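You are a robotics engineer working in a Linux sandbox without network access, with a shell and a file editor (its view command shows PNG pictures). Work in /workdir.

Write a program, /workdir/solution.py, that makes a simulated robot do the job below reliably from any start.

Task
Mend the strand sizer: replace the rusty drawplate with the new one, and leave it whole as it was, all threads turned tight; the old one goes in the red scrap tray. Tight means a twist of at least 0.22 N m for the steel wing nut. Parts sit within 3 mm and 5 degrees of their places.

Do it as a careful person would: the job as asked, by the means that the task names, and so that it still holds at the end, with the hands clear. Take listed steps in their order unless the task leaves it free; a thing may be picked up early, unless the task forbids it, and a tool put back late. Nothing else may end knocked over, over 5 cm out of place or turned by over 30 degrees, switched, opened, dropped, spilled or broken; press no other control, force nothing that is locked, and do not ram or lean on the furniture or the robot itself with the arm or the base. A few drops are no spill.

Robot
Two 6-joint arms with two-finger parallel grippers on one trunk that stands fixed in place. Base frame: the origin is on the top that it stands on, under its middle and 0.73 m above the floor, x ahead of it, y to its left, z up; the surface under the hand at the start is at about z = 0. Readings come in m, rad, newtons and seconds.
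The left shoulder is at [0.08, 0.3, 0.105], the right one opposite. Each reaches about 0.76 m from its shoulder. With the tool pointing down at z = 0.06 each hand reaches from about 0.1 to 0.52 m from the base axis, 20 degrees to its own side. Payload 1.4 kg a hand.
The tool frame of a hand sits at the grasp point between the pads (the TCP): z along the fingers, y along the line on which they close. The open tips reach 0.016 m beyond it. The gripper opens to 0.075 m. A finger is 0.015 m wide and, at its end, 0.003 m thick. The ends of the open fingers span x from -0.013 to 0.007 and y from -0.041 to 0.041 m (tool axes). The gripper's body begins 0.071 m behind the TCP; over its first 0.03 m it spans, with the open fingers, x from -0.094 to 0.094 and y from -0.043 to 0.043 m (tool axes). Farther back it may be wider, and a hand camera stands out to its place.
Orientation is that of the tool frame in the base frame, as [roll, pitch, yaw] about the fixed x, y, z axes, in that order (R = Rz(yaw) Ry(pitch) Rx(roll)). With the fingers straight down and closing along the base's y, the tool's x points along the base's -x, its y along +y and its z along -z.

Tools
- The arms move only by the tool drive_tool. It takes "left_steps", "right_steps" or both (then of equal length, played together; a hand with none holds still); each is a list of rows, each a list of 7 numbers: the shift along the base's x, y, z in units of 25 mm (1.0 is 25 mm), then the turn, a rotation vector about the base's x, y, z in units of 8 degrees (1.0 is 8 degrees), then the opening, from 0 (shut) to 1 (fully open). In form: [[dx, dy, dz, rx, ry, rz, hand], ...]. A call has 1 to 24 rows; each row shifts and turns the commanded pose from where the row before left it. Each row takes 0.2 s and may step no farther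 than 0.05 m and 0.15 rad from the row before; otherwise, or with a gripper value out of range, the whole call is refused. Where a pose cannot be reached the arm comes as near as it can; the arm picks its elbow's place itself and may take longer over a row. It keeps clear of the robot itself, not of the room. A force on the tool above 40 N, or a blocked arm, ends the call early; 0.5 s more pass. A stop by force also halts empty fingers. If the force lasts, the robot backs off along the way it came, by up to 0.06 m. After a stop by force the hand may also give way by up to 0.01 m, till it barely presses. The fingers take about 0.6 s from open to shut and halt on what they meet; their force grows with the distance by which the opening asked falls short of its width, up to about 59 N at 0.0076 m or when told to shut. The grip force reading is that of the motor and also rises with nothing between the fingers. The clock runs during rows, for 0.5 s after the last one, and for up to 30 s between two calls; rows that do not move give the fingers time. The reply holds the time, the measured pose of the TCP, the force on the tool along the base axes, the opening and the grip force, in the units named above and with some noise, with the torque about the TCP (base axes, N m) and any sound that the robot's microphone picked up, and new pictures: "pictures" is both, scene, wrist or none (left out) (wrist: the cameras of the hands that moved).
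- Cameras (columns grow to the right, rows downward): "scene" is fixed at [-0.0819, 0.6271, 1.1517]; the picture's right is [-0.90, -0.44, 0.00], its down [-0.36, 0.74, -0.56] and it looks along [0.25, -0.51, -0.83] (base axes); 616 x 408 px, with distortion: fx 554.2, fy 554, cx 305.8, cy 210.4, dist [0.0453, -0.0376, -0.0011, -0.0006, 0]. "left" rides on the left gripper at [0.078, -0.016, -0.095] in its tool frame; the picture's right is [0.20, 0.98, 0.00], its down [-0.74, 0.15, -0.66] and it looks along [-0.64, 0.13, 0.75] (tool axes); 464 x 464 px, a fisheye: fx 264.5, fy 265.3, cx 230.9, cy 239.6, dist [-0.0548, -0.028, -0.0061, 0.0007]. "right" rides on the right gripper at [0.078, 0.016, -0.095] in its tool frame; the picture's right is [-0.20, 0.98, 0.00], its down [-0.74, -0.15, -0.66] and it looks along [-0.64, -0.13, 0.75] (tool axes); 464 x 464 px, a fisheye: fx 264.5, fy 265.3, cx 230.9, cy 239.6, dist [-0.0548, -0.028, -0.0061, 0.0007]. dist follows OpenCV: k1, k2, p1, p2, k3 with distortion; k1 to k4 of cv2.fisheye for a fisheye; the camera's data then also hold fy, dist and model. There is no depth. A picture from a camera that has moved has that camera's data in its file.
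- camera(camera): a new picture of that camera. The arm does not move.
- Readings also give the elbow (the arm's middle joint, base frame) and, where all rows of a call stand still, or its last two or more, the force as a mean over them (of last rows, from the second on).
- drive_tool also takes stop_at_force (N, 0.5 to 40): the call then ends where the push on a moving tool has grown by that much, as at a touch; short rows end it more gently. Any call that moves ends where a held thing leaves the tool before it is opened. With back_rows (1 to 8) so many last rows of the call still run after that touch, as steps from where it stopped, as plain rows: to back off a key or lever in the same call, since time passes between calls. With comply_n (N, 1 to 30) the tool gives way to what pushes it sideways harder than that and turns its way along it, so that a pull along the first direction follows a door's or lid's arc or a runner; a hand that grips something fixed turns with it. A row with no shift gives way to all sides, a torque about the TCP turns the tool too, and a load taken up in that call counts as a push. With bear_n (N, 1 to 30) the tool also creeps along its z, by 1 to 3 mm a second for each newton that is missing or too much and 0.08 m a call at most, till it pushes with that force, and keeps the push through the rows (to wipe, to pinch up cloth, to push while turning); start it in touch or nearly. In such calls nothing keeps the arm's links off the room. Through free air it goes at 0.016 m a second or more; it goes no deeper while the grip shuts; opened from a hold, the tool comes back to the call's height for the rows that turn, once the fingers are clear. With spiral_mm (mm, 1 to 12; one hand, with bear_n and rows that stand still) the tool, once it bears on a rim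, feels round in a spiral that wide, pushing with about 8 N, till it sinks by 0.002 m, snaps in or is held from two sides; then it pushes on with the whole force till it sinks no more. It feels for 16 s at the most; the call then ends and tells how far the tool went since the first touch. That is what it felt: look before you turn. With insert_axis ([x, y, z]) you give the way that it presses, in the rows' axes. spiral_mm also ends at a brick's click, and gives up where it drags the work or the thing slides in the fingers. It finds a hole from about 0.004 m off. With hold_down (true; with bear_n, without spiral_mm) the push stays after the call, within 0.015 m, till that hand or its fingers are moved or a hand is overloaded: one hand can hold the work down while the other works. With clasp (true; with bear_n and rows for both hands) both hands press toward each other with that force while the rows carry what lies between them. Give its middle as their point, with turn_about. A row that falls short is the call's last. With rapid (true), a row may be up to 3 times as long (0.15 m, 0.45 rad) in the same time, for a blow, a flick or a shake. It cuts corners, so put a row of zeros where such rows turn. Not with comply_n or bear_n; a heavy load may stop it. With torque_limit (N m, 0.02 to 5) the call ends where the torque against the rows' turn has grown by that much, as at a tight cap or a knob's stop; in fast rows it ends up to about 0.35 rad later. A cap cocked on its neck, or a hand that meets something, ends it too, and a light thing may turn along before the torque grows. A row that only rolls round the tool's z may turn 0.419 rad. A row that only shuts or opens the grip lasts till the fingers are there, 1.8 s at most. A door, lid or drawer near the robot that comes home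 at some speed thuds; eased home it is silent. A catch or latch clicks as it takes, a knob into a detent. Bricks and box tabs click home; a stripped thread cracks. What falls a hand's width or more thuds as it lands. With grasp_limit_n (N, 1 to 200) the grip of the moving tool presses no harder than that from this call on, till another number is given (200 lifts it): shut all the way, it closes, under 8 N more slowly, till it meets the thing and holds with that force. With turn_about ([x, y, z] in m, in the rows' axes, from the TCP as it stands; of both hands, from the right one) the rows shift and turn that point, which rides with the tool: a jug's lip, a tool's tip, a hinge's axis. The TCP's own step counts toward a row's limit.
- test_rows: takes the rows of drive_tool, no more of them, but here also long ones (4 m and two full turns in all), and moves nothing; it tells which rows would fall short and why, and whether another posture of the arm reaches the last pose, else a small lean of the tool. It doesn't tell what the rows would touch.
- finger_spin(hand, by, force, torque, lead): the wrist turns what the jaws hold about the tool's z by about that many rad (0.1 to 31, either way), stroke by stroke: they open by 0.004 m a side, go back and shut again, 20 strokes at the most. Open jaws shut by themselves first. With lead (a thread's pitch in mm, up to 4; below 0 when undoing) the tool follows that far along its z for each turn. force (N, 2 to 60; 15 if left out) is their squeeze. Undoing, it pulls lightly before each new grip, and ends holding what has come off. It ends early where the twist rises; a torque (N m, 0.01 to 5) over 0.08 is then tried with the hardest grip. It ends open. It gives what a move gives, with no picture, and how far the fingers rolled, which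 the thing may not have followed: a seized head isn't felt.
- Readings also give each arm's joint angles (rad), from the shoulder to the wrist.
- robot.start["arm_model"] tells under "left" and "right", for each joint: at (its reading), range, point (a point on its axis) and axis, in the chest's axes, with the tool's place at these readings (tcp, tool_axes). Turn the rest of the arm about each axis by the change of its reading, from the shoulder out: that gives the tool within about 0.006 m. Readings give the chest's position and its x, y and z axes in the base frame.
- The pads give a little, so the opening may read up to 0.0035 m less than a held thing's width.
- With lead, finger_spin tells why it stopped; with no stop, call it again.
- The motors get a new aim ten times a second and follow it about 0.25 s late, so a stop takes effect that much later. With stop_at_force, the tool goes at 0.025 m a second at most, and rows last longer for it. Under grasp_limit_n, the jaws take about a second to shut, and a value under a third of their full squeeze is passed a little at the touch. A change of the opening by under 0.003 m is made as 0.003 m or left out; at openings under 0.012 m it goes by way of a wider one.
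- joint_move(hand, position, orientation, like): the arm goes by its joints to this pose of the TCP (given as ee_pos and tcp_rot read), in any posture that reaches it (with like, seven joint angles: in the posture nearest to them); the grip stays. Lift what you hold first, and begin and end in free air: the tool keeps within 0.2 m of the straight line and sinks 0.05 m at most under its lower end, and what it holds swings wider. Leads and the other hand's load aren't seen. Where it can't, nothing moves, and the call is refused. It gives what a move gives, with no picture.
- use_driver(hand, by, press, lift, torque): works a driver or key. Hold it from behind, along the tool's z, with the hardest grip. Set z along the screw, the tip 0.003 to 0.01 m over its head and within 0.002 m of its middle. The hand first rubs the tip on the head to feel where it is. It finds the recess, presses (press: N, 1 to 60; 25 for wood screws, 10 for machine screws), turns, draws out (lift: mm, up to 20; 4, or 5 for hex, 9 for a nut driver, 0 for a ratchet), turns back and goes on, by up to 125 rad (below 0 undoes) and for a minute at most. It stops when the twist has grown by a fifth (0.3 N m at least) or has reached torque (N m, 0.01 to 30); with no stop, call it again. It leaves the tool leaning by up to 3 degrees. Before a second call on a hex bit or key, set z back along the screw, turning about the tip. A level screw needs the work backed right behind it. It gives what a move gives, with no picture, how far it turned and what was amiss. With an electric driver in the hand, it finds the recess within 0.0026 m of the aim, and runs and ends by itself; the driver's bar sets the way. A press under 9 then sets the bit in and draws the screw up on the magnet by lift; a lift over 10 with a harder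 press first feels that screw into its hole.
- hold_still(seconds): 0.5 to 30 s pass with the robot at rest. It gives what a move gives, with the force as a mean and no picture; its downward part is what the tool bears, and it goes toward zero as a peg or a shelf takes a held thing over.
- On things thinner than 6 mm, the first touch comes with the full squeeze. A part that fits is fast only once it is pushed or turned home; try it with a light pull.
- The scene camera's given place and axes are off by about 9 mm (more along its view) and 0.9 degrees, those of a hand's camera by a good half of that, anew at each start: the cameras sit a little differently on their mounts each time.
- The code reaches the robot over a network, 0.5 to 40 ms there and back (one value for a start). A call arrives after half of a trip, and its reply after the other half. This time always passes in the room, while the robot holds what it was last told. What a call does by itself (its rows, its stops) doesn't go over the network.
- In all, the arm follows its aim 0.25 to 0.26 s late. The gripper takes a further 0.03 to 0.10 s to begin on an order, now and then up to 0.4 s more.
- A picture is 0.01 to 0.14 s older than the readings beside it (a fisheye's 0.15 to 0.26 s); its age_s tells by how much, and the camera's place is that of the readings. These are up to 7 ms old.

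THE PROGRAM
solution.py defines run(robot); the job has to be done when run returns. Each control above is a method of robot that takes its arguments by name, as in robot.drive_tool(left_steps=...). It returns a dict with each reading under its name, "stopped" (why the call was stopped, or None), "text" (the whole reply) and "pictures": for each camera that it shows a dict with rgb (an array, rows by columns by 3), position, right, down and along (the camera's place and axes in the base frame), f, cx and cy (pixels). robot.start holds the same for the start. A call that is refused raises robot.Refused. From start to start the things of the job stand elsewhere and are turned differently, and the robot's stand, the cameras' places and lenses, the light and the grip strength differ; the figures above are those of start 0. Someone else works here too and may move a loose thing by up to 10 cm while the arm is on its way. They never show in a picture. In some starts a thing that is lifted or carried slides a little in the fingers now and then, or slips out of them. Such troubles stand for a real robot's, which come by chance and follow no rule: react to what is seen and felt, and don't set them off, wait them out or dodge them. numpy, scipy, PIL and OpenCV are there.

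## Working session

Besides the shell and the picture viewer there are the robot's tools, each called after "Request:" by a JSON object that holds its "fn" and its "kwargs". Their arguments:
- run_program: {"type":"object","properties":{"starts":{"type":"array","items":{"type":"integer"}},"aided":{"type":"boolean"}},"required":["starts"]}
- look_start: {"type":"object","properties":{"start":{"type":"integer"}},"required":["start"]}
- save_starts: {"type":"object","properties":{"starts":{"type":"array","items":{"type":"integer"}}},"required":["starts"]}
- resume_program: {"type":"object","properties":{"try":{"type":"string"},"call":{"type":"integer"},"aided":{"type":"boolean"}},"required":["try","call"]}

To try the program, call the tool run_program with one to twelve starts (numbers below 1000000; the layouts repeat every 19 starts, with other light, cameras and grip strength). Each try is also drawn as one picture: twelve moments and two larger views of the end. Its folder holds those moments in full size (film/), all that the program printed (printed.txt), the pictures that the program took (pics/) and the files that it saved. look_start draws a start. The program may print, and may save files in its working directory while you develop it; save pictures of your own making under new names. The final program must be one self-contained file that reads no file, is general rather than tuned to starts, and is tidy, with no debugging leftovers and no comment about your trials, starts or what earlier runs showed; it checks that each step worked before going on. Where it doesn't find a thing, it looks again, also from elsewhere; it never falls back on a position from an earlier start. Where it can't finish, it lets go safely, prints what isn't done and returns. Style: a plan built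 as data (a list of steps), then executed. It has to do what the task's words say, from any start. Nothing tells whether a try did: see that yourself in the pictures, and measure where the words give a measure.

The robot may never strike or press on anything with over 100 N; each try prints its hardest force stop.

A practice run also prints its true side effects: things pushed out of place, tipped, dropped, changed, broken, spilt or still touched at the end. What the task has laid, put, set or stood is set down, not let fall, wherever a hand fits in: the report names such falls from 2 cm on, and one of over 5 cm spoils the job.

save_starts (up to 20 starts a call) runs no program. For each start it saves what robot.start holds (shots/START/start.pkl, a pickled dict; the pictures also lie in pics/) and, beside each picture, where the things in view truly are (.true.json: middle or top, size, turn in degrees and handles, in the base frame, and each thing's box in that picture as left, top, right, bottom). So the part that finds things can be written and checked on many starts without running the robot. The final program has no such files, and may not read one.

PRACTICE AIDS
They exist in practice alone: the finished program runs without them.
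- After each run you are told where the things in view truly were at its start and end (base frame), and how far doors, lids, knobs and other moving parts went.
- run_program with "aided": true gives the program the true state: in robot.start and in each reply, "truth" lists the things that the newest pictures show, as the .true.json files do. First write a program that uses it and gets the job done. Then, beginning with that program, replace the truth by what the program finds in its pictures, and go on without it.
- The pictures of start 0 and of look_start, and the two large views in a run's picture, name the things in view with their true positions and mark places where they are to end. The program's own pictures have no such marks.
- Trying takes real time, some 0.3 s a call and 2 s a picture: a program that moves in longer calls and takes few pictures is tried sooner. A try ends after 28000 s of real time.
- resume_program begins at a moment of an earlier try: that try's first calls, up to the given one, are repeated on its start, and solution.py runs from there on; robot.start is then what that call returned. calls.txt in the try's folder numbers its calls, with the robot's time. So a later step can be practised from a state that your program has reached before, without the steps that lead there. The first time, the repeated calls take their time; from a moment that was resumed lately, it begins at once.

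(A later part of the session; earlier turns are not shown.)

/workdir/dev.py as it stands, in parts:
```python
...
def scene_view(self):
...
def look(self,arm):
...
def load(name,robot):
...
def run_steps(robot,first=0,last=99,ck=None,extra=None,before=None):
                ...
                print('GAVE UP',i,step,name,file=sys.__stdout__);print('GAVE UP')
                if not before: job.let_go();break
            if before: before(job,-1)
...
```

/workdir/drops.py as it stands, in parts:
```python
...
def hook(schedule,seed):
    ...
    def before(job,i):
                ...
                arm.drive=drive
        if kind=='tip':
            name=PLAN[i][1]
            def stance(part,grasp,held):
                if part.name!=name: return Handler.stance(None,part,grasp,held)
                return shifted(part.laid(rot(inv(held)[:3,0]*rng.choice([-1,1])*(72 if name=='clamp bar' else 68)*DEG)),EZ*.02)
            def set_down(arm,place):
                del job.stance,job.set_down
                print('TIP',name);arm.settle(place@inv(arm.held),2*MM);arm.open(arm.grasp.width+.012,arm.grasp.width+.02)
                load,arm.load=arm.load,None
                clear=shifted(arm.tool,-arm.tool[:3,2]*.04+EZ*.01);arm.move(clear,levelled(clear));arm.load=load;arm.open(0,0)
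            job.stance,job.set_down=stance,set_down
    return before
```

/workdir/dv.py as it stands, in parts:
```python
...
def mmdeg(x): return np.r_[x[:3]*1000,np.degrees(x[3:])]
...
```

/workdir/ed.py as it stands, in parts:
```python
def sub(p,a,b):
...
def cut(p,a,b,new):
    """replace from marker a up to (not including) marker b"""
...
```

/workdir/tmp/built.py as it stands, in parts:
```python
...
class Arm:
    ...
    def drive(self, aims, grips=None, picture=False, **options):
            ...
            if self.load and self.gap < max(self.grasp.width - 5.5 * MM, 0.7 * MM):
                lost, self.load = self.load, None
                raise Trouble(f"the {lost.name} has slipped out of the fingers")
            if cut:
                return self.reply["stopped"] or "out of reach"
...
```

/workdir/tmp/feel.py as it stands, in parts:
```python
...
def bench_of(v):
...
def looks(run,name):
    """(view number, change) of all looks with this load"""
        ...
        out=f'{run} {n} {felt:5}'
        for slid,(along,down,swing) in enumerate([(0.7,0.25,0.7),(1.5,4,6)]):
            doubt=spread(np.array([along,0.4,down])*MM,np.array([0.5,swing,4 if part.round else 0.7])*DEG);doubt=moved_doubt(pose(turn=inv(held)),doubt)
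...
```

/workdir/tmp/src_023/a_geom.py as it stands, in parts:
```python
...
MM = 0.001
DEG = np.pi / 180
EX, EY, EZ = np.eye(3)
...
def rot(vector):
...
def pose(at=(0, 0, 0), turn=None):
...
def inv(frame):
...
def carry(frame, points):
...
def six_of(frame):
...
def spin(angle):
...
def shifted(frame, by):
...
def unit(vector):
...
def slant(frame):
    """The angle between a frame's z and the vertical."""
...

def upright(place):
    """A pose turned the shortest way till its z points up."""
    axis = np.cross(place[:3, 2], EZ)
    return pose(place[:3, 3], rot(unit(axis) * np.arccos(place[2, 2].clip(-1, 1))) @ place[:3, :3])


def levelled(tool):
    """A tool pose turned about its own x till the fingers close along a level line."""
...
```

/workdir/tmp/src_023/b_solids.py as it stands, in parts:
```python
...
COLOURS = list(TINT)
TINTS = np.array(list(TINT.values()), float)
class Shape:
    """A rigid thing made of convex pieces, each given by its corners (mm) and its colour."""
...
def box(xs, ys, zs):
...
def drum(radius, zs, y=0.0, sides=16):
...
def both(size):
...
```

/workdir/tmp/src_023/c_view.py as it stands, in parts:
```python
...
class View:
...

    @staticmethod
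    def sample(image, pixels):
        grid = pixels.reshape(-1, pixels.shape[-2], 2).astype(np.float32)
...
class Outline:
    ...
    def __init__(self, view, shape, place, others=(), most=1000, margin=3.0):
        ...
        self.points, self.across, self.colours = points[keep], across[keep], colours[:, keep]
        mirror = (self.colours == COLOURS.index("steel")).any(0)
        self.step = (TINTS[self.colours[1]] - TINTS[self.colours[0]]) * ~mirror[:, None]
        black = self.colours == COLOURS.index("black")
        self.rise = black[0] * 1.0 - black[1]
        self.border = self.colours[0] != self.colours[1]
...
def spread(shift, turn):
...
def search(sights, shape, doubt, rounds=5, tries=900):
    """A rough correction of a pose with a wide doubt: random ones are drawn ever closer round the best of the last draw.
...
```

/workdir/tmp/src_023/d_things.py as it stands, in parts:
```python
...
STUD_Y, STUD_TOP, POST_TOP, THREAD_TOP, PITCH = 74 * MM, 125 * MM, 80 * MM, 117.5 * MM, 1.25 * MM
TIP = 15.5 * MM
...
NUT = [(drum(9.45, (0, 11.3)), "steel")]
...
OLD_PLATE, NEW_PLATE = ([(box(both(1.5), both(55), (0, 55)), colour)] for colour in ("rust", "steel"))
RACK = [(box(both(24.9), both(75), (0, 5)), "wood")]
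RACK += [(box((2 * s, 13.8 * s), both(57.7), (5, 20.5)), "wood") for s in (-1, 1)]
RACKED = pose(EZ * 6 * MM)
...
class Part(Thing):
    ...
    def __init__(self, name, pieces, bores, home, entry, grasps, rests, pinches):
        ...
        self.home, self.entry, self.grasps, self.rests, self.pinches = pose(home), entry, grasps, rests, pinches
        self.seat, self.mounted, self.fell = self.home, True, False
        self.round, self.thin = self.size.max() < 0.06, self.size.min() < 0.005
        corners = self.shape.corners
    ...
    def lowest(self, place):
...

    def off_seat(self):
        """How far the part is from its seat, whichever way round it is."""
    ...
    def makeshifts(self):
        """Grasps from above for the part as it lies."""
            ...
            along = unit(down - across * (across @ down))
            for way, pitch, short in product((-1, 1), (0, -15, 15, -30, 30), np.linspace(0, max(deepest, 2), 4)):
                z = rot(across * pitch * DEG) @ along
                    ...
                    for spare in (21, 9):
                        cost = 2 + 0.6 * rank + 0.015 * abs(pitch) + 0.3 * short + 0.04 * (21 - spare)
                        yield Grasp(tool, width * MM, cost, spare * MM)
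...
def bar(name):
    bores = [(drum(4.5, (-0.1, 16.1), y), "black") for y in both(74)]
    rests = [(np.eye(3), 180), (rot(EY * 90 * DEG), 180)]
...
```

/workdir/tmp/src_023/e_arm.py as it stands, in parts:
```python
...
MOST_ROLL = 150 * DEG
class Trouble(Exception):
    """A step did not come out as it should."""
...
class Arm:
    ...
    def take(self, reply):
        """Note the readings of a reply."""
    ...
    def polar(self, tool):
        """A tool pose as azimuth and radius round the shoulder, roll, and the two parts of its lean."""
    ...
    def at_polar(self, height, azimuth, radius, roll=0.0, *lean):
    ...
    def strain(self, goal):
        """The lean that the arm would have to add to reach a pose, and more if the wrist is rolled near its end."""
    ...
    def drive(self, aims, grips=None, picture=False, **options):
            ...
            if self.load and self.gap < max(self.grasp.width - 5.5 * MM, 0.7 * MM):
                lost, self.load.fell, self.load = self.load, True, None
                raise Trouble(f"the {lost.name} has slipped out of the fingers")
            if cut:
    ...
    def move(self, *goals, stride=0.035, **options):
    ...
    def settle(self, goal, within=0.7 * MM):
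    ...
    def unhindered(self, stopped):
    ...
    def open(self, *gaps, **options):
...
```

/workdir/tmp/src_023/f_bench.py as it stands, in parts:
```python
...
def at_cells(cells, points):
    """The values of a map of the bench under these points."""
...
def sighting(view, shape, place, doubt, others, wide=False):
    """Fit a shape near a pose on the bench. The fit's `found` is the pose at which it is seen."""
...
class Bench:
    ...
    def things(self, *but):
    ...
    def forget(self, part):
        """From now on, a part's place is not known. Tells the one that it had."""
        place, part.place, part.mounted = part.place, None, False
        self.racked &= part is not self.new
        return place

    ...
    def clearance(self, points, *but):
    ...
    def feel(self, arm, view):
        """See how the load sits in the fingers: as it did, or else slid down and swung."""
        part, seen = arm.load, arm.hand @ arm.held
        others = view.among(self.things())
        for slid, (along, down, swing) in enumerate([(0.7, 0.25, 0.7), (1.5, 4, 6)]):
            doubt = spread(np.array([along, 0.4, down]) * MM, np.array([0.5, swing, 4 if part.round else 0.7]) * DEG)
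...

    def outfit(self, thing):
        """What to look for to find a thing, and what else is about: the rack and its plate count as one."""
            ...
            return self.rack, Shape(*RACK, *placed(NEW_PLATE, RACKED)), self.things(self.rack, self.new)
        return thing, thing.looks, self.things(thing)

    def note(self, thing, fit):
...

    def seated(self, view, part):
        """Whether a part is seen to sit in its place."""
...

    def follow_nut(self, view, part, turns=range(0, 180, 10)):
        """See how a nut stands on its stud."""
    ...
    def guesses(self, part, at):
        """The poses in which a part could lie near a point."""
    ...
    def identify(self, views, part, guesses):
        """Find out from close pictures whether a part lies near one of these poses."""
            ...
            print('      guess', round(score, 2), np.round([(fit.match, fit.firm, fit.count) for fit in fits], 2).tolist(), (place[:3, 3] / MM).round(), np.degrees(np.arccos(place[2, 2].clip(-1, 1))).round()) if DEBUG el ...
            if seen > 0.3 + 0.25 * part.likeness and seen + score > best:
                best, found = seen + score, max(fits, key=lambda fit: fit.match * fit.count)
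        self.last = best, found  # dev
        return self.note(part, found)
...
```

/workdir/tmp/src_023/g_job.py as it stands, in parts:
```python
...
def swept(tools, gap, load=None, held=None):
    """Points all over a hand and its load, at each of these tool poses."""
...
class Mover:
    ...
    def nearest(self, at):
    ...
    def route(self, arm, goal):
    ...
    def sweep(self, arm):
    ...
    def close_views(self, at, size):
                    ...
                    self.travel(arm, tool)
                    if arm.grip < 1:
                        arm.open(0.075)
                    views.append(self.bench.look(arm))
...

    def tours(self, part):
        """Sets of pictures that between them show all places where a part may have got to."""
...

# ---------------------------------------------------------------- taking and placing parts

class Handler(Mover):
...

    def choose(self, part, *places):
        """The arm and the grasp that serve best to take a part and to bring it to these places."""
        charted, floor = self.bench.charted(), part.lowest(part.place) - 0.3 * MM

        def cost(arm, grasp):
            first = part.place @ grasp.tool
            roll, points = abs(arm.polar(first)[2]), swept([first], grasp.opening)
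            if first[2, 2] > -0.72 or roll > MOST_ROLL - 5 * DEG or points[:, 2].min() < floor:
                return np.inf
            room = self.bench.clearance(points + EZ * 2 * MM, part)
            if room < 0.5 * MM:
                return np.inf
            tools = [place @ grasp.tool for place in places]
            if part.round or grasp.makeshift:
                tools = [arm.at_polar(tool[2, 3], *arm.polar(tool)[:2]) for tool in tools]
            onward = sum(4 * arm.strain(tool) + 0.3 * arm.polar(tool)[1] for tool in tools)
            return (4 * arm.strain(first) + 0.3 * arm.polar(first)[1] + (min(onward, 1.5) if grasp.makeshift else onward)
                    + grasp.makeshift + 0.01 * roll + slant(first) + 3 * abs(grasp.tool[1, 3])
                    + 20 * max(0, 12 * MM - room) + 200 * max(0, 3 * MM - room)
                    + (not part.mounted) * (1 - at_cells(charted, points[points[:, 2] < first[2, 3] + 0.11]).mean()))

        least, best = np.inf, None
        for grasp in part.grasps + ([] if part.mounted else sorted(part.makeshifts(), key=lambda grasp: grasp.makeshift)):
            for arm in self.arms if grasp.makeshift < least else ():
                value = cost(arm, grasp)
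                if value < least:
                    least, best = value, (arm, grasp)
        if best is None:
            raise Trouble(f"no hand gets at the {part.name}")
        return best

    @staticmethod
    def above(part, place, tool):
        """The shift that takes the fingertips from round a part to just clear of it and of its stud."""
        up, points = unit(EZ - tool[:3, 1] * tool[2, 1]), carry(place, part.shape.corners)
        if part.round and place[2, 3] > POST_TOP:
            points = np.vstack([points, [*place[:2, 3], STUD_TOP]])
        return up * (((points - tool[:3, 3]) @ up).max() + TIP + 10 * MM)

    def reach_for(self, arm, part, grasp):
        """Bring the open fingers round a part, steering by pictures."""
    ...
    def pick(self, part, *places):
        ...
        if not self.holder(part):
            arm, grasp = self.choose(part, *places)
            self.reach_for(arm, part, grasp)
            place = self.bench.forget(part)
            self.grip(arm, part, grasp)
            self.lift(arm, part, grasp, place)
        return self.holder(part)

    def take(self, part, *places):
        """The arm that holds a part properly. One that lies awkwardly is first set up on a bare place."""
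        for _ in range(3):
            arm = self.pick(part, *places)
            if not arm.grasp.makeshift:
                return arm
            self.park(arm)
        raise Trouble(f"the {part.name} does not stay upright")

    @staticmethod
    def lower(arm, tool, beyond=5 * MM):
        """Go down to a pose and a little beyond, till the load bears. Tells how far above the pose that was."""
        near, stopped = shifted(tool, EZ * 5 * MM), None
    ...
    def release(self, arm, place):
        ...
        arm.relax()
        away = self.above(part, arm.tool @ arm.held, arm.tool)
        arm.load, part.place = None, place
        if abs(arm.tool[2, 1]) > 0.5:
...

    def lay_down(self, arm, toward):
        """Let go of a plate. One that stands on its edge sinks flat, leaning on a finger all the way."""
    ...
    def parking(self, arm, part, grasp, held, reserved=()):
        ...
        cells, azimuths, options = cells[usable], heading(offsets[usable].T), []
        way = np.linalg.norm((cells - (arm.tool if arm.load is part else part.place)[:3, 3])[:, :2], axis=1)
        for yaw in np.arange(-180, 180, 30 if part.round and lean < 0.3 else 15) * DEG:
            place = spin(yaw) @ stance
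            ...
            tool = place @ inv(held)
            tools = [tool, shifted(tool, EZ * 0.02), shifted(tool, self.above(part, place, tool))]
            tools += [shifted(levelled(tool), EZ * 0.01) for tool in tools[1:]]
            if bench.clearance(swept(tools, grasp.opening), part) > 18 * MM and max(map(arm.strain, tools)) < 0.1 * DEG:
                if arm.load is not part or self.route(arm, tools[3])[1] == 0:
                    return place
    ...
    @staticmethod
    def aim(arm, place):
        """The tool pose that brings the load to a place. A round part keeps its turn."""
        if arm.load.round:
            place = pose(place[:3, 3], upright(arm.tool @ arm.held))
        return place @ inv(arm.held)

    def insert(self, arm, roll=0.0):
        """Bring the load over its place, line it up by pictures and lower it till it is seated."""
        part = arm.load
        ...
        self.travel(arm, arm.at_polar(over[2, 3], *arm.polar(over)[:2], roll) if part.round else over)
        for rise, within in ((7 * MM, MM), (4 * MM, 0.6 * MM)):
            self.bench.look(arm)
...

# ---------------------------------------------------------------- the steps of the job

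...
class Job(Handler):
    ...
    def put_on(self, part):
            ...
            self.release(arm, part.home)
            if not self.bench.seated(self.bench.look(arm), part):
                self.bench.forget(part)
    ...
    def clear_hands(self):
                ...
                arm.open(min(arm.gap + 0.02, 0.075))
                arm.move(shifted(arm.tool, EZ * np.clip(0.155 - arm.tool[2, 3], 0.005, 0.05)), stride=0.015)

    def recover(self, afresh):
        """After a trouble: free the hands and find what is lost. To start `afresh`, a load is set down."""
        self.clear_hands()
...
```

View /workdir/tmp/a.png

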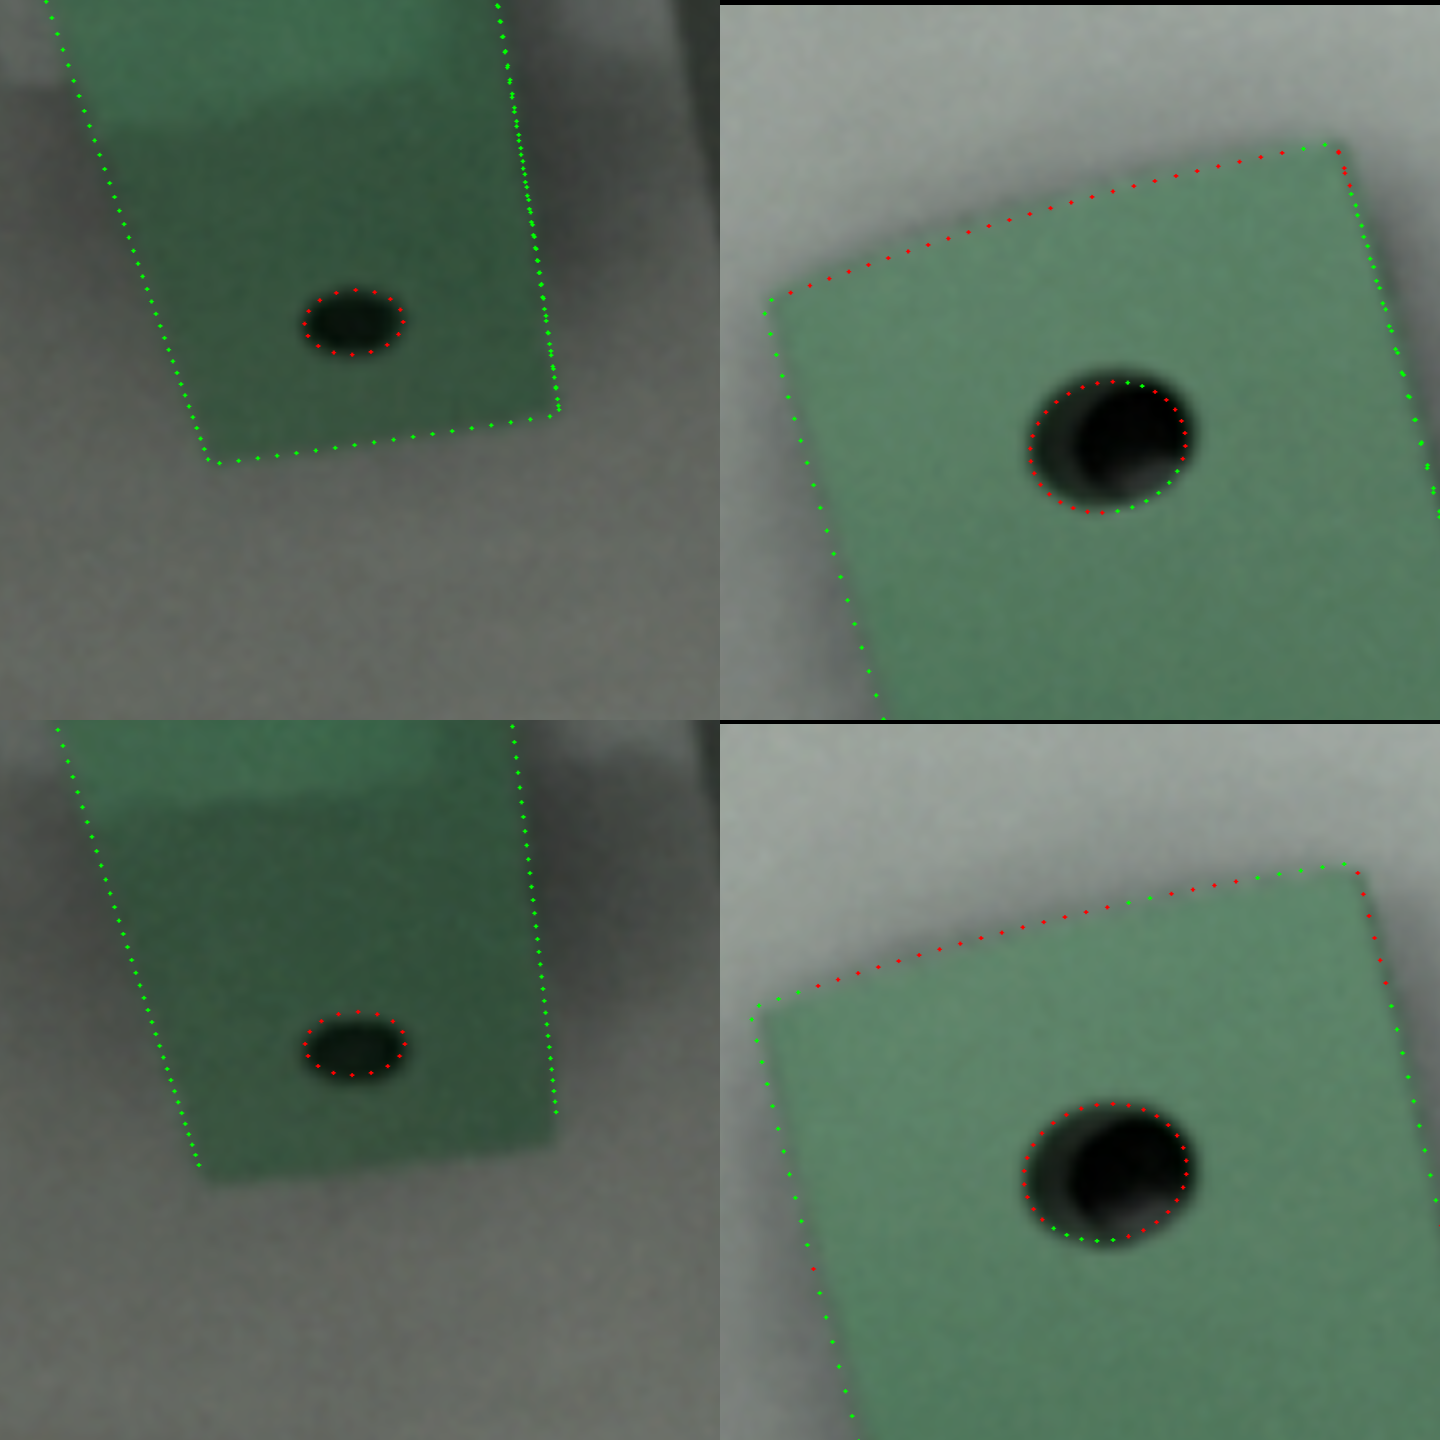

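```bash
cd /workdir && cat > tmp/e1.py <<'E'
import sys; sys.path.insert(0,'/workdir')
from ed import *
# bores: judged by darkness alone
sub('c','''        mirror = (self.colours == COLOURS.index("steel")).any(0)
        self.step = (TINTS[self.colours[1]] - TINTS[self.colours[0]]) * ~mirror[:, None]
        black = self.colours == COLOURS.index("black")
''','''        mirror, black = (self.colours == COLOURS.index(colour) for colour in ("steel", "black"))
        self.step = (TINTS[self.colours[1]] - TINTS[self.colours[0]]) * ~(mirror | black).any(0)[:, None]
''')
sub('d','drum(4.5, (-0.1, 16.1), y)','drum(4.7, (-0.1, 16.1), y)')
sub('d','''RACK = [(box(both(24.9)''','''# Standing on wood, the new plate mirrors it: only its top edge stands out.
NEW_PLATE_STANDING = Shape((box(both(1.5), both(55), (54.9, 55)), "grey"), (box(both(1.5), both(55), (0, 54.9)), "wood"))
RACK = [(box(both(24.9)''')
sub('d','''        self.seat, self.mounted, self.fell = self.home, True, False
''','''        self.seat, self.mounted, self.fell, self.last_known, self.tried = self.home, True, False, self.home[:3, 3], []
''')
sub('d','(0, -15, 15, -30, 30), np.linspace','(0, -15, 15, -30, 30, -40, 40), np.linspace')
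sub('d','cost = 2 + 0.6 * rank + 0.015 * abs(pitch)','cost = 2 + 0.6 * rank + 0.01 * abs(pitch)')
sub('d','''def slant_dummy''' if False else '''    def off_seat(self):''','''    def off_seat(self):''')
sub('a','''def upright(place):
    """A pose turned the shortest way till its z points up."""
    axis = np.cross(place[:3, 2], EZ)
    return pose(place[:3, 3], rot(unit(axis) * np.arccos(place[2, 2].clip(-1, 1))) @ place[:3, :3])
''','''def tipping(place):
    """The angle by which a frame's z has turned away from pointing up."""
    return np.arccos(place[2, 2].clip(-1, 1))


def upright(place):
    """A pose turned the shortest way till its z points up."""
    return pose(place[:3, 3], rot(unit(np.cross(place[:3, 2], EZ)) * tipping(place)) @ place[:3, :3])
''')
sub('e','''                lost, self.load.fell, self.load = self.load, True, None
''','''                lost, self.load = self.load, None
                lost.fell, lost.last_known = True, self.tool[:3, 3]
''')
sub('f','''        place, part.place, part.mounted = part.place, None, False
''','''        place, part.place, part.mounted = part.place, None, False
        part.last_known = carry(place, part.middle)
''')
sub('f','''        """See how the load sits in the fingers: as it did, or else slid down and swung."""''',
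'''        """See how the load sits in the fingers: as it did, or a little aside, or else slid down and swung."""''')
sub('f','[(0.7, 0.25, 0.7), (1.5, 4, 6)]','[(0.7, 0.25, 0.7), (1.5, 0.5, 1), (1.5, 4, 6)]')
sub('f','''        return thing, thing.looks, self.things(thing)
''','''        return thing, self.looks(thing, thing.place), self.things(thing)
''')
sub('f','''    def outfit(self, thing):''','''    def looks(self, thing, place):
        return NEW_PLATE_STANDING if thing is self.new and slant(place) < 0.3 else thing.looks

    def outfit(self, thing):''')
cut('f','    def seated(self, view, part):','    def follow_nut(','''    def seated(self, view, part, seat, play=0.5 * MM):
        """Whether a part is seen to sit in a seat, which leaves it some play along its length."""
        doubt, shape = spread([0.5 * MM, play, 2 * MM], np.array([1.5, 1.5, 1]) * DEG), self.looks(part, seat)
        fits = [sighting(view, shape if part.thin else part.shape, seat, doubt, self.things(part), wide) for wide in (False, True)]
        fits = [fit for fit in fits if fit.match > part.likeness and fit.count > 25
                and (abs(carry(inv(seat) @ fit.found, part.points) - part.points) < (3 * MM, 2 * MM + 3 * play, 3 * MM)).all()]
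        return self.note(part, max(fits, key=lambda fit: fit.match, default=None))

''')
sub('f','''            if seen > 0.3 + 0.25 * part.likeness and seen + score > best:
                best, found = seen + score, max(fits, key=lambda fit: fit.match * fit.count)
''','''            fit = max(fits, key=lambda fit: fit.match * fit.count)
            if seen > 0.3 + 0.25 * part.likeness and seen + score > best and part.lowest(fit.found) > -6 * MM:
                best, found = seen + score, fit
''')
# seeking
sub('g','if arm.grip < 1:\n','if arm.grip < 1 and not arm.load:\n')
cut('g','    def tours(self, part):','# ---------------------------------------------------------------- taking and placing','''    def within_reach(self, at):
        ahead = carry(inv(self.bench.robot.place), at)[0]
        return ahead > 0.08 and 0.11 < self.nearest(at).polar(pose(at))[1] < 0.56

    def tours(self, part):
        """Sets of pictures that between them show all places where a part may have got to."""
        yield self.close_views(np.r_[part.last_known[:2], 0.06], part.size.max())
        for arm in sorted(self.arms, key=lambda arm: arm is not self.nearest(part.last_known)):
            yield list(self.sweep(arm))
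        for at in box((0, 0.1), both(0.09), [0.11]):
            yield self.close_views(np.array(at), part.size.max())
        yield [self.scene_view()]

    def in_seat(self, part, seat, play):
        """Whether a part has fallen into a seat close to where it was lost, or has got caught there."""
        if np.linalg.norm((part.last_known - seat[:3, 3])[:2]) > 0.04:
            return False
        views = self.close_views(carry(seat, part.middle), part.size.max())
        if part.thin:
            return any(self.bench.seated(view, part, seat, play) for view in views)
        return self.bench.identify(views, part, [seat @ spin(yaw * DEG) for yaw in range(0, 180 if part.pieces is NUT else 1, 12)])

    def seek(self, part):
        """Find a part that has slipped or was moved. It may be in its seat, or lie anywhere and anyhow."""
        bench, size, tried = self.bench, part.size.max(), []
        if self.in_seat(part, part.seat, 0.5 * MM) or part is bench.new and self.in_seat(part, bench.rack.place @ RACKED, 6 * MM):
            return
        for views in self.tours(part):
            oddities = [(area / (0.1 + np.linalg.norm((at - part.last_known)[:2])), at) for view in views
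                        for area, at in bench.oddities(view, part) if area > size * part.size[2] / 8 and self.within_reach(at)]
            for _, at in sorted(oddities, key=lambda oddity: -oddity[0])[:4]:
                if all(np.linalg.norm((at - other)[:2]) > 0.2 * size + 5 * MM for other in tried):
                    tried.append(at)
                    close = self.close_views(at, size)
                    spots = [spot for view in close for _, spot in bench.oddities(view, part)]
                    spots = [spot for spot in spots if np.linalg.norm((spot - at)[:2]) < 0.5 * size + 0.015]
                    if spots and bench.identify(close, part, bench.guesses(part, np.median(spots, axis=0))):
                        return
        raise Trouble(f"the {part.name} is nowhere to be seen")


''')
cut('g','    def choose(self, part, *places):','    def reach_for(','''    def choose(self, part, *places):
        """The arm and the grasp that serve best to take a part and to bring it to these places."""
        charted, floor = self.bench.charted(), part.lowest(part.place) - 0.3 * MM

        def cost(arm, grasp, place):
            first = place @ grasp.tool
            roll, points = abs(arm.polar(first)[2]), swept([first], grasp.opening)
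            if first[2, 2] > -0.72 or roll > MOST_ROLL - 5 * DEG or points[:, 2].min() < floor:
                return np.inf
            room = self.bench.clearance(points + EZ * 2 * MM, part)
            if room < 0.5 * MM:
                return np.inf
            tools = [place @ grasp.tool for place in places]
            if part.round or grasp.makeshift:
                tools = [arm.at_polar(tool[2, 3], *arm.polar(tool)[:2]) for tool in tools]
            onward = sum(4 * arm.strain(tool) + 0.3 * arm.polar(tool)[1] for tool in tools)
            if grasp.makeshift:
                left = tipping(self.stance(part, grasp, inv(grasp.tool)))
                onward = min(onward, 1) + grasp.makeshift + 3 * max(0, left - 30 * DEG) * (not part.thin)
            return (4 * arm.strain(first) + 0.3 * arm.polar(first)[1] + onward
                    + 0.01 * roll + slant(first) + 3 * abs(grasp.tool[1, 3])
                    + 20 * max(0, 12 * MM - room) + 200 * max(0, 3 * MM - room)
                    + sum(0.5 * (np.linalg.norm(six_of(inv(tool) @ first) / np.repeat([0.01, 0.2], 3)) < 1) for tool in part.tried)
                    + (not part.mounted) * (1 - at_cells(charted, points[points[:, 2] < first[2, 3] + 0.11]).mean()))

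        least, best = np.inf, None
        for grasp in part.grasps + ([] if part.mounted else sorted(part.makeshifts(), key=lambda grasp: grasp.makeshift)):
            turns = [0] if part.round or part.mounted or grasp.makeshift else [0, np.pi]
            for arm, turn in product(self.arms, turns) if grasp.makeshift < least else ():
                value = cost(arm, grasp, part.place @ spin(turn))
                if value < least:
                    least, best = value, (arm, grasp, part.place @ spin(turn))
        if best is None:
            self.bench.forget(part)
            raise Trouble(f"no hand gets at the {part.name}")
        arm, grasp, part.place = best
        return arm, grasp

    @staticmethod
    def beyond(part, place, tool, way):
        """The shift this way that takes the fingertips from round a part to just clear of it and of its stud."""
        points = carry(place, part.shape.corners)
        if part.round and place[2, 3] > POST_TOP:
            points = np.vstack([points, [*place[:2, 3], STUD_TOP]])
        return way * (((points - tool[:3, 3]) @ way).max() + TIP + 10 * MM)

    def above(self, part, place, tool):
        return self.beyond(part, place, tool, unit(EZ - tool[:3, 1] * tool[2, 1]))

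    def way_out(self, part, place, tool):
        """The poses by which the hand leaves a part. A finger that lies under it goes out level, so as not to lift it."""
        if abs(tool[2, 1]) < 0.5:
            return [shifted(tool, self.above(part, place, tool))]
        clear = shifted(tool, self.beyond(part, place, tool, unit(tool[:3, 2] * (-1, -1, 0))) + EZ * MM)
        return [clear, shifted(clear, EZ * 0.02), shifted(levelled(clear), EZ * 0.045)]

''')
sub('g','''            arm, grasp = self.choose(part, *places)
            self.reach_for(arm, part, grasp)
            place = self.bench.forget(part)
            self.grip(arm, part, grasp)
            self.lift(arm, part, grasp, place)
''','''            arm, grasp = self.choose(part, *places)
            part.tried.append(part.place @ grasp.tool)
            self.reach_for(arm, part, grasp)
            place = self.bench.forget(part)
            self.grip(arm, part, grasp)
            self.lift(arm, part, grasp, place)
            part.tried = []
''')
cut('g','    def take(self, part, *places):','    @staticmethod\n    def lower(','''    def take(self, part, *places):
        """The arm that holds a part properly. One that lies awkwardly or far off is first set up near its home."""
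        for _ in range(3):
            arm = self.pick(part, *places)
            over = arm.at_polar(part.entry + 0.02, *arm.polar(part.home)[:2])
            stretched = part.round and arm is not self.nearest(part.home[:3, 3]) and arm.strain(over) > 3 * DEG
            if not (arm.grasp.makeshift or stretched):
                return arm
            self.park(arm)
        raise Trouble(f"no hand takes the {part.name} properly")

''')
cut('g','''        away = self.above(part, arm.tool @ arm.held, arm.tool)
''','    def lay_down(','''        way = self.way_out(part, arm.tool @ arm.held, arm.tool)
        arm.load, part.place = None, place
        if len(way) > 1:
            arm.open(grasp.width + 6 * MM)
        else:
            arm.open(grasp.width + 4 * MM, grasp.opening)
        arm.unhindered(arm.move(*way, stride=0.015))

''')
sub('g','''        way = np.linalg.norm((cells - (arm.tool if arm.load is part else part.place)[:3, 3])[:, :2], axis=1)
''','''        way = np.linalg.norm((cells - part.home[:3, 3])[:, :2], axis=1)
''')
sub('g','''            tools = [tool, shifted(tool, EZ * 0.02), shifted(tool, self.above(part, place, tool))]
            tools += [shifted(levelled(tool), EZ * 0.01) for tool in tools[1:]]
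''','''            tools = [shifted(levelled(tool), EZ * 0.03), shifted(tool, EZ * 0.02), tool, *self.way_out(part, place, tool)]
''')
sub('g','self.route(arm, tools[3])[1] == 0','self.route(arm, tools[0])[1] == 0')
cut('g','''        for rise, within in ((7 * MM, MM), (4 * MM, 0.6 * MM)):''','# ---------------------------------------------------------------- the steps of the job','''        for aside in (0, 0, 1.5, -1.5) if part.round else (0, 0, 1.5, -1.5, 3, -3):
            for rise, within in ((7 * MM, MM), (4 * MM, 0.6 * MM)):
                self.bench.look(arm)
                arm.settle(self.aim(arm, self.freed(part, rise), aside), within)
            if (self.lower(arm, self.aim(arm, self.freed(part, -4 * MM), aside), 2 * MM) < MM
                    and self.lower(arm, self.aim(arm, part.seat)) < 3.5 * MM):
                return
            self.draw_up(arm)
        raise Trouble(f"the {part.name} does not go in")


''')
sub('g','''    def aim(arm, place):
        """The tool pose that brings the load to a place. A round part keeps its turn."""
        if arm.load.round:
            place = pose(place[:3, 3], upright(arm.tool @ arm.held))
        return place @ inv(arm.held)
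''','''    def aim(arm, place, aside=0.0):
        """The tool pose that brings the load to a place, or some mm aside. A round part keeps its turn."""
        if arm.load.round:
            place = pose(place[:3, 3], upright(arm.tool @ arm.held))
        return shifted(place, EY * aside * MM) @ inv(arm.held)
''')
sub('g','''line it up by pictures and lower it till it is seated."""''','''line it up by pictures and lower it till it is seated. Where it catches,
        it is drawn up and tried anew, also a little to either side."""''')
sub('g','self.bench.seated(self.bench.look(arm), part):','self.bench.seated(self.bench.look(arm), part, part.home):')
sub('g','''                arm.move(shifted(arm.tool, EZ * np.clip(0.155 - arm.tool[2, 3], 0.005, 0.05)), stride=0.015)
''','''                arm.move(shifted(arm.tool, EZ * np.clip(0.155 - arm.tool[2, 3], 0.005, 0.05)), stride=0.015)
            if abs(arm.tool[2, 1]) > 0.5:
                arm.move(shifted(levelled(arm.tool), EZ * 0.01))
''')
E
python3 tmp/e1.py && export OMP_NUM_THREADS=1 OPENBLAS_NUM_THREADS=1 && timeout 100 python3 tmp/t.py | grep -v '^  ' && cat > tmp/t.py <<'E'
import sys; sys.path.insert(0,'/workdir/tmp')
from feel import *
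# seated test of plates on the pictures right after release, and on empty / other-plate slots
for run in sorted(glob.glob('runs/02[13]_*')):
    run=run[5:];out=run
    L=open(f'runs/{run}/out.txt').read()
    def between(a,b):
        m=re.search(f'== {a} (.*?)(== {b} |$)',L,re.S);return [int(x) for x in re.findall(r'  look (\d+)',m.group(1))] if m else []
    s7=re.search(r'== 7 .*?(?:release|stuck|seated|== 8)',L,re.S)
    v7=between(7,8);v6=between(6,7)
    if not v7 or not between(8,9): continue
    for n in (v6[0],v7[-1]):
        v=vload(f'runs/{run}/views/{n:04d}.pkl');out+=f' | {n} {v.d["load"]}'
        for name in ('new plate','rusty plate'):
            b=bench_of(v);p=b.parts[name];b.parts['new plate'].place=b.parts['rusty plate'].place=None
            f=sighting(v,b.looks(p,p.home) ,p.home,spread([.5*MM,.5*MM,2*MM],np.array([1.5,1.5,1])*DEG),b.things(p))
            out+=f' {name[:3]} {b.seated(v,p,p.home)} {f.match:.2f}/{f.count}'
    print(out)
E
timeout 300 python3 tmp/t.py
```

```text
383 0.9228971962616822 0.5630734776368301 [ 129.49 -400.26    0.52   -0.23    0.01   30.26]
410 0.8316498316498316 0.5760259808748588 [ 128.65 -401.44    0.89    0.      0.02   30.21]
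437 0.8532423208191127 0.6240084245858725 [ 128.91 -400.8     1.3     0.01    0.01   30.34]
367 0.9183168316831684 0.8557398801411926 [ 122.7  -410.04   -0.16   -0.26   -0.04   73.49]
021_start38 | 225 None new False 0.50/209 rus True 0.93/128 | 273 None new True 0.99/339 rus False 0.00/56
021_start39 | 225 None new False 0.51/198 rus True 0.95/100 | 273 None new True 1.00/335 rus False 0.00/55
021_start40 | 232 None new False 0.43/172 rus True 0.97/114 | 285 None new True 1.00/321 rus False 0.00/52
021_start42 | 227 None new False 0.43/182 rus True 0.89/113 | 278 None new True 1.00/336 rus False 0.00/55
021_start43 | 226 None new False 0.50/217 rus True 0.93/127 | 279 None new True 1.00/304 rus False 0.00/65
021_start45 | 233 None new False 0.39/153 rus True 0.89/95 | 283 None new True 1.00/313 rus False 0.00/52
021_start46 | 225 None new False 0.44/163 rus True 0.87/97 | 272 None new True 0.99/358 rus False 0.00/59
021_start47 | 221 None new False 0.39/172 rus True 0.91/117 | 271 None new True 1.00/293 rus False 0.00/49
021_start51 | 215 None new False 0.39/166 rus True 0.99/110 | 265 None new True 0.99/304 rus False 0.00/53
021_start53 | 218 None new False 0.50/187 rus True 0.89/94 | 265 None new True 1.00/345 rus False 0.00/58
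023_start77 | 251 None new False 0.49/182 rus True 0.91/99 | 309 None new True 1.00/300 rus False 0.00/48
023_start80 | 236 clamp bar new True 0.77/99 rus True 1.00/59 | 345 None new False 0.00/0 rus False 0.00/0Traceback (most recent call last):
  File "/workdir/tmp/t.py", line 12, in <module>
    for n in (v6[0],v7[-1]):
              ~~^^^
IndexError: list index out of range
```

```bash
cd /workdir && export OMP_NUM_THREADS=1 OPENBLAS_NUM_THREADS=1 && cat > tmp/t.py <<'E'
import sys; sys.path.insert(0,'/workdir/tmp')
from feel import *
for run,ns in (('023_start85',(552,554,556,478,481,493)),('023_start77',None),('023_start87',None),('023_start76',None),('023_start83',None)):
    L=open(f'runs/{run}/out.txt').read()
    m=re.search(f'== 7 (.*?)(== 8 |$)',L,re.S);ns=ns or [int(x) for x in re.findall(r'  look (\d+)',m.group(1))][:14]
    for n in ns:
        v=vload(f'runs/{run}/views/{n:04d}.pkl');out=f'{run} {n} {v.d["load"]}'
        if v.d['load']: continue
        b=bench_of(v);p=b.new;p.place=None;b.racked=False
        if b.parts['rusty plate'].mounted: continue
        for seat,play in ((p.home,.5*MM),(b.rack.place@RACKED,6*MM)):
            p.place=None
            f=sighting(v,b.looks(p,seat),seat,spread([.5*MM,play,2*MM],np.array([1.5,1.5,1])*DEG),b.things(p))
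            out+=f' | {b.seated(v,p,seat,play)} {f.match:.2f}/{f.firm:.2f}/{f.count}'+(f' {mmdeg(six_of(inv(seat)@p.place)).round(1)}' if p.place is not None else '')
        print(out)
E
timeout 300 python3 tmp/t.py; sed -i 's/enumerate(\[(0.7,0.25,0.7),(1.5,4,6)\])/enumerate([(0.7,0.25,0.7),(1.5,.5,1)])/' tmp/feel.py; timeout 200 python3 tmp/feel.py 'new plate'
```

```text
023_start85 552 None | True 0.99/0.00/297 [-0.3 -0.   1.2  0.   0.   0.1] | False 0.00/0.00/21
023_start85 554 None | True 1.00/0.93/321 [ 0.5 -0.1  0.6  0.   0.   0.1] | False 0.00/0.00/14
023_start85 556 None | True 1.00/0.00/282 [ 0.1  0.  -0.  -0.   0.   0.1] | False 0.00/0.00/7
023_start85 478 None | False 0.00/0.00/0 | True 0.87/0.67/299 [ 0.2  0.8 -0.6  0.   0.   0.4]
023_start85 481 None | False 0.00/0.00/0 | True 0.81/0.32/253 [ 0.4 -0.1 -1.1 -0.   0.   0.2]
023_start77 278 None | False 0.00/0.00/0 | True 0.87/0.90/337 [ 0.6  2.3 -1.1  0.  -0.   0.4]
023_start77 280 None | False 0.00/0.00/0 | True 0.78/0.82/316 [-0.3  0.4 -1.8 -0.   0.   0.1]
023_start77 300 None | True 1.00/0.00/325 [ 0.3  0.  -0.7  0.   0.  -0.2] | False 0.00/0.00/0
023_start77 305 None | True 1.00/0.00/325 [ 0.3 -0.1  0.   0.   0.  -0.1] | False 0.00/0.00/13
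023_start77 307 None | True 1.00/0.00/317 [ 0.3 -0.   0.1  0.   0.  -0.2] | False 0.00/0.00/0
023_start77 309 None | True 1.00/0.00/300 [-0.1  0.  -0.3  0.   0.  -0.3] | False 0.00/0.00/0
023_start87 253 None | False 0.00/0.00/0 | True 0.88/0.84/346 [-0.8 -0.2 -1.3 -0.  -0.   0.1]
023_start87 256 None | False 0.00/0.00/0 | True 0.84/0.89/362 [ 0.4  2.4 -2.   0.   0.   0.3]
023_start87 280 None | True 1.00/0.00/312 [ 0.2  0.  -0.6  0.   0.   0.3] | False 0.00/0.00/0
023_start87 286 None | True 1.00/0.00/307 [ 0.3 -0.   0.2 -0.   0.   0.2] | False 0.00/0.00/7
023_start87 288 None | True 1.00/0.00/307 [ 0.3  0.  -0.  -0.   0.   0.3] | False 0.00/0.00/0
023_start87 290 None | True 1.00/0.00/301 [-0.1  0.  -0.2  0.   0.   0.2] | False 0.00/0.00/0
023_start76 251 None | False 0.00/0.00/0 | True 0.86/0.87/325 [ 1.3  0.4 -1.4 -0.  -0.   0.6]
023_start76 253 None | False 0.00/0.00/0 | True 0.77/0.83/318 [ 0.5  4.5 -0.9  0.  -0.   0.8]
023_start76 275 None | True 1.00/0.00/317 [ 0.5  0.  -0.5  0.   0.   0.1] | False 0.00/0.00/0
023_start76 280 None | True 1.00/0.00/273 [ 0.1  0.  -0.2 -0.   0.   0. ] | False 0.00/0.00/10
023_start76 282 None | True 1.00/0.00/311 [ 0.3 -0.   0.2 -0.   0.   0.2] | False 0.00/0.00/0
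023_start76 284 None | True 0.99/0.00/304 [ 0.1  0.  -0.5  0.   0.  -0.1] | False 0.00/0.00/0
023_start76 288 None | True 0.98/0.00/355 [ 0.6 -0.1  0.1 -0.   0.  -0.1] | False 0.00/0.00/0
023_start76 293 None | True 1.00/0.00/275 [ 0.1  0.  -0.2  0.   0.  -0. ] | False 0.00/0.00/10
023_start76 295 None | True 1.00/0.00/325 [ 0.4 -0.   0.3  0.   0.   0.1] | False 0.00/0.00/0
023_start76 297 None | True 1.00/0.00/306 [ 0.1  0.  -0.5  0.   0.  -0.1] | False 0.00/0.00/0
023_start76 301 None | False 0.00/0.00/0 | False 0.49/0.00/151
021_start38 256 True  | 0.93 0.59 [-0.5  0.1 -0.  -0.1  0.2 -0. ] | 0.93 0.66 [-0.6 -0.3  0.  -1.   0.2 -0.1]
021_start39 257 True  | 0.81 0.47 [ 0.5  0.2  0.  -0.1 -0.1  0.3] | 0.68 0.30 [ 0.8  0.4  0.  -0.7  0.1 -0. ]
021_start40 265 True  | 0.77 0.55 [-0.2  0.1  0.  -0.1  0.4  0. ] | 0.84 0.64 [-0.2 -1.3 -0.4 -1.3  0.6 -0.1]
021_start42 259 True  | 0.79 0.16 [-0.   0.2  0.  -0.2  0.2  0.3] | 0.68 0.31 [-0.1  0.9 -0.1 -0.3  0.5  0.4]
021_start43 258 1     | 0.56 0.62 [-0.1 -0.1 -0.   0.  -0.2  0.3] | 0.80 0.56 [-1.  -1.8 -0.4 -1.3  1.  -0.3]
021_start45 268 True  | 0.72 0.41 [ 0.3  0.2  0.  -0.2 -0.   0.1] | 0.90 0.78 [ 0.4  0.2 -0.  -0.2 -0.3 -0.1]
021_start46 257 True  | 0.72 0.43 [ 0.4 -0.1  0.   0.  -0.   0. ] | 0.81 0.67 [ 0.5 -0.2 -0.3 -0.1 -0.1 -0.2]
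021_start47 252 True  | 0.85 0.60 [-0.3 -0.1 -0.   0.   0.4 -0. ] | 0.94 0.77 [-0.4 -1.3 -0.3 -0.8  0.7 -0.2]
021_start51 244 1     | 0.38 0.41 [ 0.2  0.1  0.  -0.1  0.2  0.3] | 0.84 0.69 [ 1.   1.1  0.  -0.5 -0.4  0.3]
021_start53 250 True  | 0.73 0.56 [ 0.3  0.3  0.  -0.5  0.6  0. ] | 0.80 0.77 [ 0.3 -0.  -0.  -1.   0.9 -0.2]
023_start76 257 True  | 0.85 0.59 [-0.4  0.  -0.  -0.1  0.3 -0.2] | 0.74 0.56 [-0.5 -0.2 -0.3 -0.3  0.8 -0.3]
023_start77 284 True  | 0.91 0.85 [-0.2 -0.1 -0.   0.   0.3 -0.1] | 0.93 0.87 [-0.2 -0.2 -0.2 -0.1  0.5 -0.2]
023_start80 283 1     | 0.56 0.20 [-0.   0.  -0.   0.  -0.4 -0.5] | 0.85 0.72 [ 0.1  0.5 -0.2  0.4 -0.7 -0.6]
023_start83 303 True  | 0.92 0.66 [ 0.3  0.1  0.  -0.2 -0.   0.1] | 0.87 0.59 [ 0.4 -0.2 -0.  -0.5 -0.  -0. ]
023_start85 485 1     | 0.74 0.28 [-0.3  0.1  0.  -0.1  0.  -0.3] | 0.82 0.62 [-0.4  1.   0.  -0.4  0.3 -0.3]
023_start87 261 1     | 0.51 0.16 [ 0.3  0.1  0.  -0.  -0.3  0.1] | 0.90 0.70 [ 0.4  0.6 -0.2 -0.8 -0.8  0. ]
```

```bash
cd /workdir && python3 - <<'E'
from ed import *
sub('f','if fit.match > part.likeness and fit.count > 25','if fit.match > 0.7 and fit.count > 25')
cut('drops.py',"        if kind=='tip':","    return before",'''        if kind=='tip':
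            name=PLAN[i][1]
            def set_down(arm,place):
                del job.set_down
                part=arm.load;base=place@inv(arm.held);lean=(78 if name=='clamp bar' else 70)*DEG
                opts=[]
                for s in (-1,1):
                  for h in (.012,.02,.03,.045):
                    t=shifted(base,EZ*h)@pose(turn=rot(EX*s*lean));pts=swept([t],arm.gap+.02)
                    if pts[:,2].min()>.002 and job.bench.clearance(pts,part)>.01 and arm.strain(t)<.01: opts.append((h,t));break
                if not opts: print('NO TIP');return Handler.set_down(job,arm,place)
                t=min(opts,key=lambda o:o[0])[1]
                print('TIP',name,t[2,3]);arm.move(shifted(t,EZ*.02),t);arm.load=None;arm.open(arm.grasp.width+.012,arm.grasp.width+.02)
                clear=shifted(arm.tool,t[:3,2]*(-.04,-.04,0)+EZ*.003);arm.move(clear,shifted(clear,EZ*.02),shifted(levelled(clear),EZ*.045));arm.load=part;arm.open(0,0)
            job.set_down=set_down
''')
sub('dev.py',"                if not before: job.let_go();break","                job.attempt(job.let_go);break")
E
cat tmp/dry.py | head -60; cat tmp/grasps.py | head -40
```

```text
from grasps import *
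import glob
def fresh(d):
    job,R=dev.load(d+'/end.pkl',Dummy());b=job.bench;f=Bench()
    for p,q in zip(b.parts.values(),f.parts.values()): p.place,p.mounted=q.place,q.mounted
    b.racked=True;b.new.place=b.rack.place@RACKED
    for a in job.arms: a.load=None
    kinematic(job);return job
def stub(job):
    b=job.bench;log=[]
    b.look=lambda arm:None;b.follow=lambda v,t:True;b.seated=lambda v,t:True
    def grip(arm,part,g): arm.gap=g.width;T=inv(g.tool);log.append(f'{arm.side[0]}{np.degrees(slant(arm.tool)):.0f}/{np.degrees(arm.polar(arm.tool)[2]):.0f}'+('M' if g.makeshift else ''))
    job.grip=grip
    def lower(arm,tool,beyond=0): arm.move(tool);return 0
    job.lower=lower
    old=job.go
    def go(arm,goal):
        c=job.route(arm,goal)[1]
        if c: log.append(f'CROWD{c*1000:.0f}')
        old(arm,goal)
    job.go=go
    for a in job.arms:
        def op(*gaps,a=a,**k): a.gap=gaps[-1]
        a.open=op
    return log
if __name__=='__main__':
  for d in sorted(glob.glob('/workdir/runs/022_start*'))[int(sys.argv[1])::2]:
    job=fresh(d);log=stub(job);t0=time.time();print(d[-2:],(-job.bench.robot.place[:2,3]*1000).round(),end=' ')
    try:
        for step,name in PLAN[1:-1]:
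            part=job.bench.parts[name]
            if step=='unscrew': part.place=part.seat@spin(1.);step='take_off'
            if step=='screw_on': arm=job.take(part,job.freed(part));job.insert(arm,STROKE_END);job.release(arm,part.seat);part.mounted=True
            else: getattr(job,step)(part)
            print(*log,*([(part.place[:2,3]*1000).round().astype(int)] if step=='take_off' else []),end=' | ');log.clear()
    except Trouble as e: print('TROUBLE',step,name,e,end='')
    print(f'{time.time()-t0:.0f}s',flush=True)
import sys;sys.path.insert(0,'/workdir')
import dev
from dev import *
class Dummy:
    start={};Refused=Exception
def job_of(x,places,mounted):
    job,R=dev.load(x['dir']+'/end.pkl',Dummy());b=job.bench
    for t in [b.sizer,b.tray,b.rack,b.leaflet,*b.parts.values()]: t.place=places.get(t.name)
    for p in b.parts.values(): p.mounted=mounted[p.name]
    for a in job.arms: a.load=None
    return job
def kinematic(job):
    for a in job.arms:
        def drive(aims,grips=None,a=a,**k):
            for aim in aims:
                q=a.chain.inverse(aim,a.angles)
                if q is None or a.chain.leeway(q)<0: print('UNREACHABLE ROW',end=' ');continue
                if abs(q-a.angles).max()>.6: print('JUMP',np.degrees(q-a.angles).round(),end=' ')
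                a.angles=q;a.aim=a.reading=aim;a.path.append(a.tool)
        a.drive=drive;a.path=[];a.aim=a.reading
dev.G['R']=None
def cases(*ends):
    for f in ('nut','bar'):
        for x,P,places,mounted in pickle.load(open(f'/workdir/tmp/poses_{f}.pkl','rb')):
            if x['part'].endswith(ends):
                job=job_of(x,places,mounted);part=job.bench.parts[x['part']];part.place,part.mounted=P,False
                yield x,job,part
if __name__=='__main__':
  for x,job,part in cases(*sys.argv[1:]):
    t0=time.time();P=part.place
    print(x['s'],x['part'][:7],(carry(P,part.middle)*1000).round(),f'tilt {np.degrees(np.arccos(P[2,2].clip(-1,1))):.0f}',end=' ')
    try:
        arm,g=job.choose(part,job.freed(part));T=P@g.tool
        print(arm.side,f'w {g.width*1000:.0f}/{g.opening*1000:.0f} ms {g.makeshift:.2f} lean {np.degrees(slant(T)):.0f} roll {np.degrees(arm.polar(T)[2]):.0f} strain {np.degrees(arm.strain(T)):.0f}',end=' ')
        if g.makeshift and part.size[0]>.01:
            kinematic(job);job.travel(arm,shifted(T,job.above(part,P,T)));arm.move(T);arm.gap=g.width
            held=inv(g.tool);part.place=None;arm.load,arm.grasp,arm.held=part,g,held;job.draw_up(arm);arm.path=[]
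            Q=job.parking(arm,part,g,held);T=Q@g.tool;job.travel(arm,shifted(levelled(T),EZ*.03));arm.move(shifted(T,EZ*.015))
            print(f'rows {len(arm.path)} top {max(t[2,3] for t in arm.path)*1000:.0f} clear {job.bench.clearance(swept(arm.path,arm.gap,part,held),part)*1000:.0f}',end=' ')
            print(f'-> {(Q[:3,3]*1000).round()} tilt {np.degrees(np.arccos(Q[2,2].clip(-1,1))):.0f} lean {np.degrees(slant(T)):.0f} roll {np.degrees(arm.polar(T)[2]):.0f} r {arm.polar(T)[1]:.2f}',end=' ')
```

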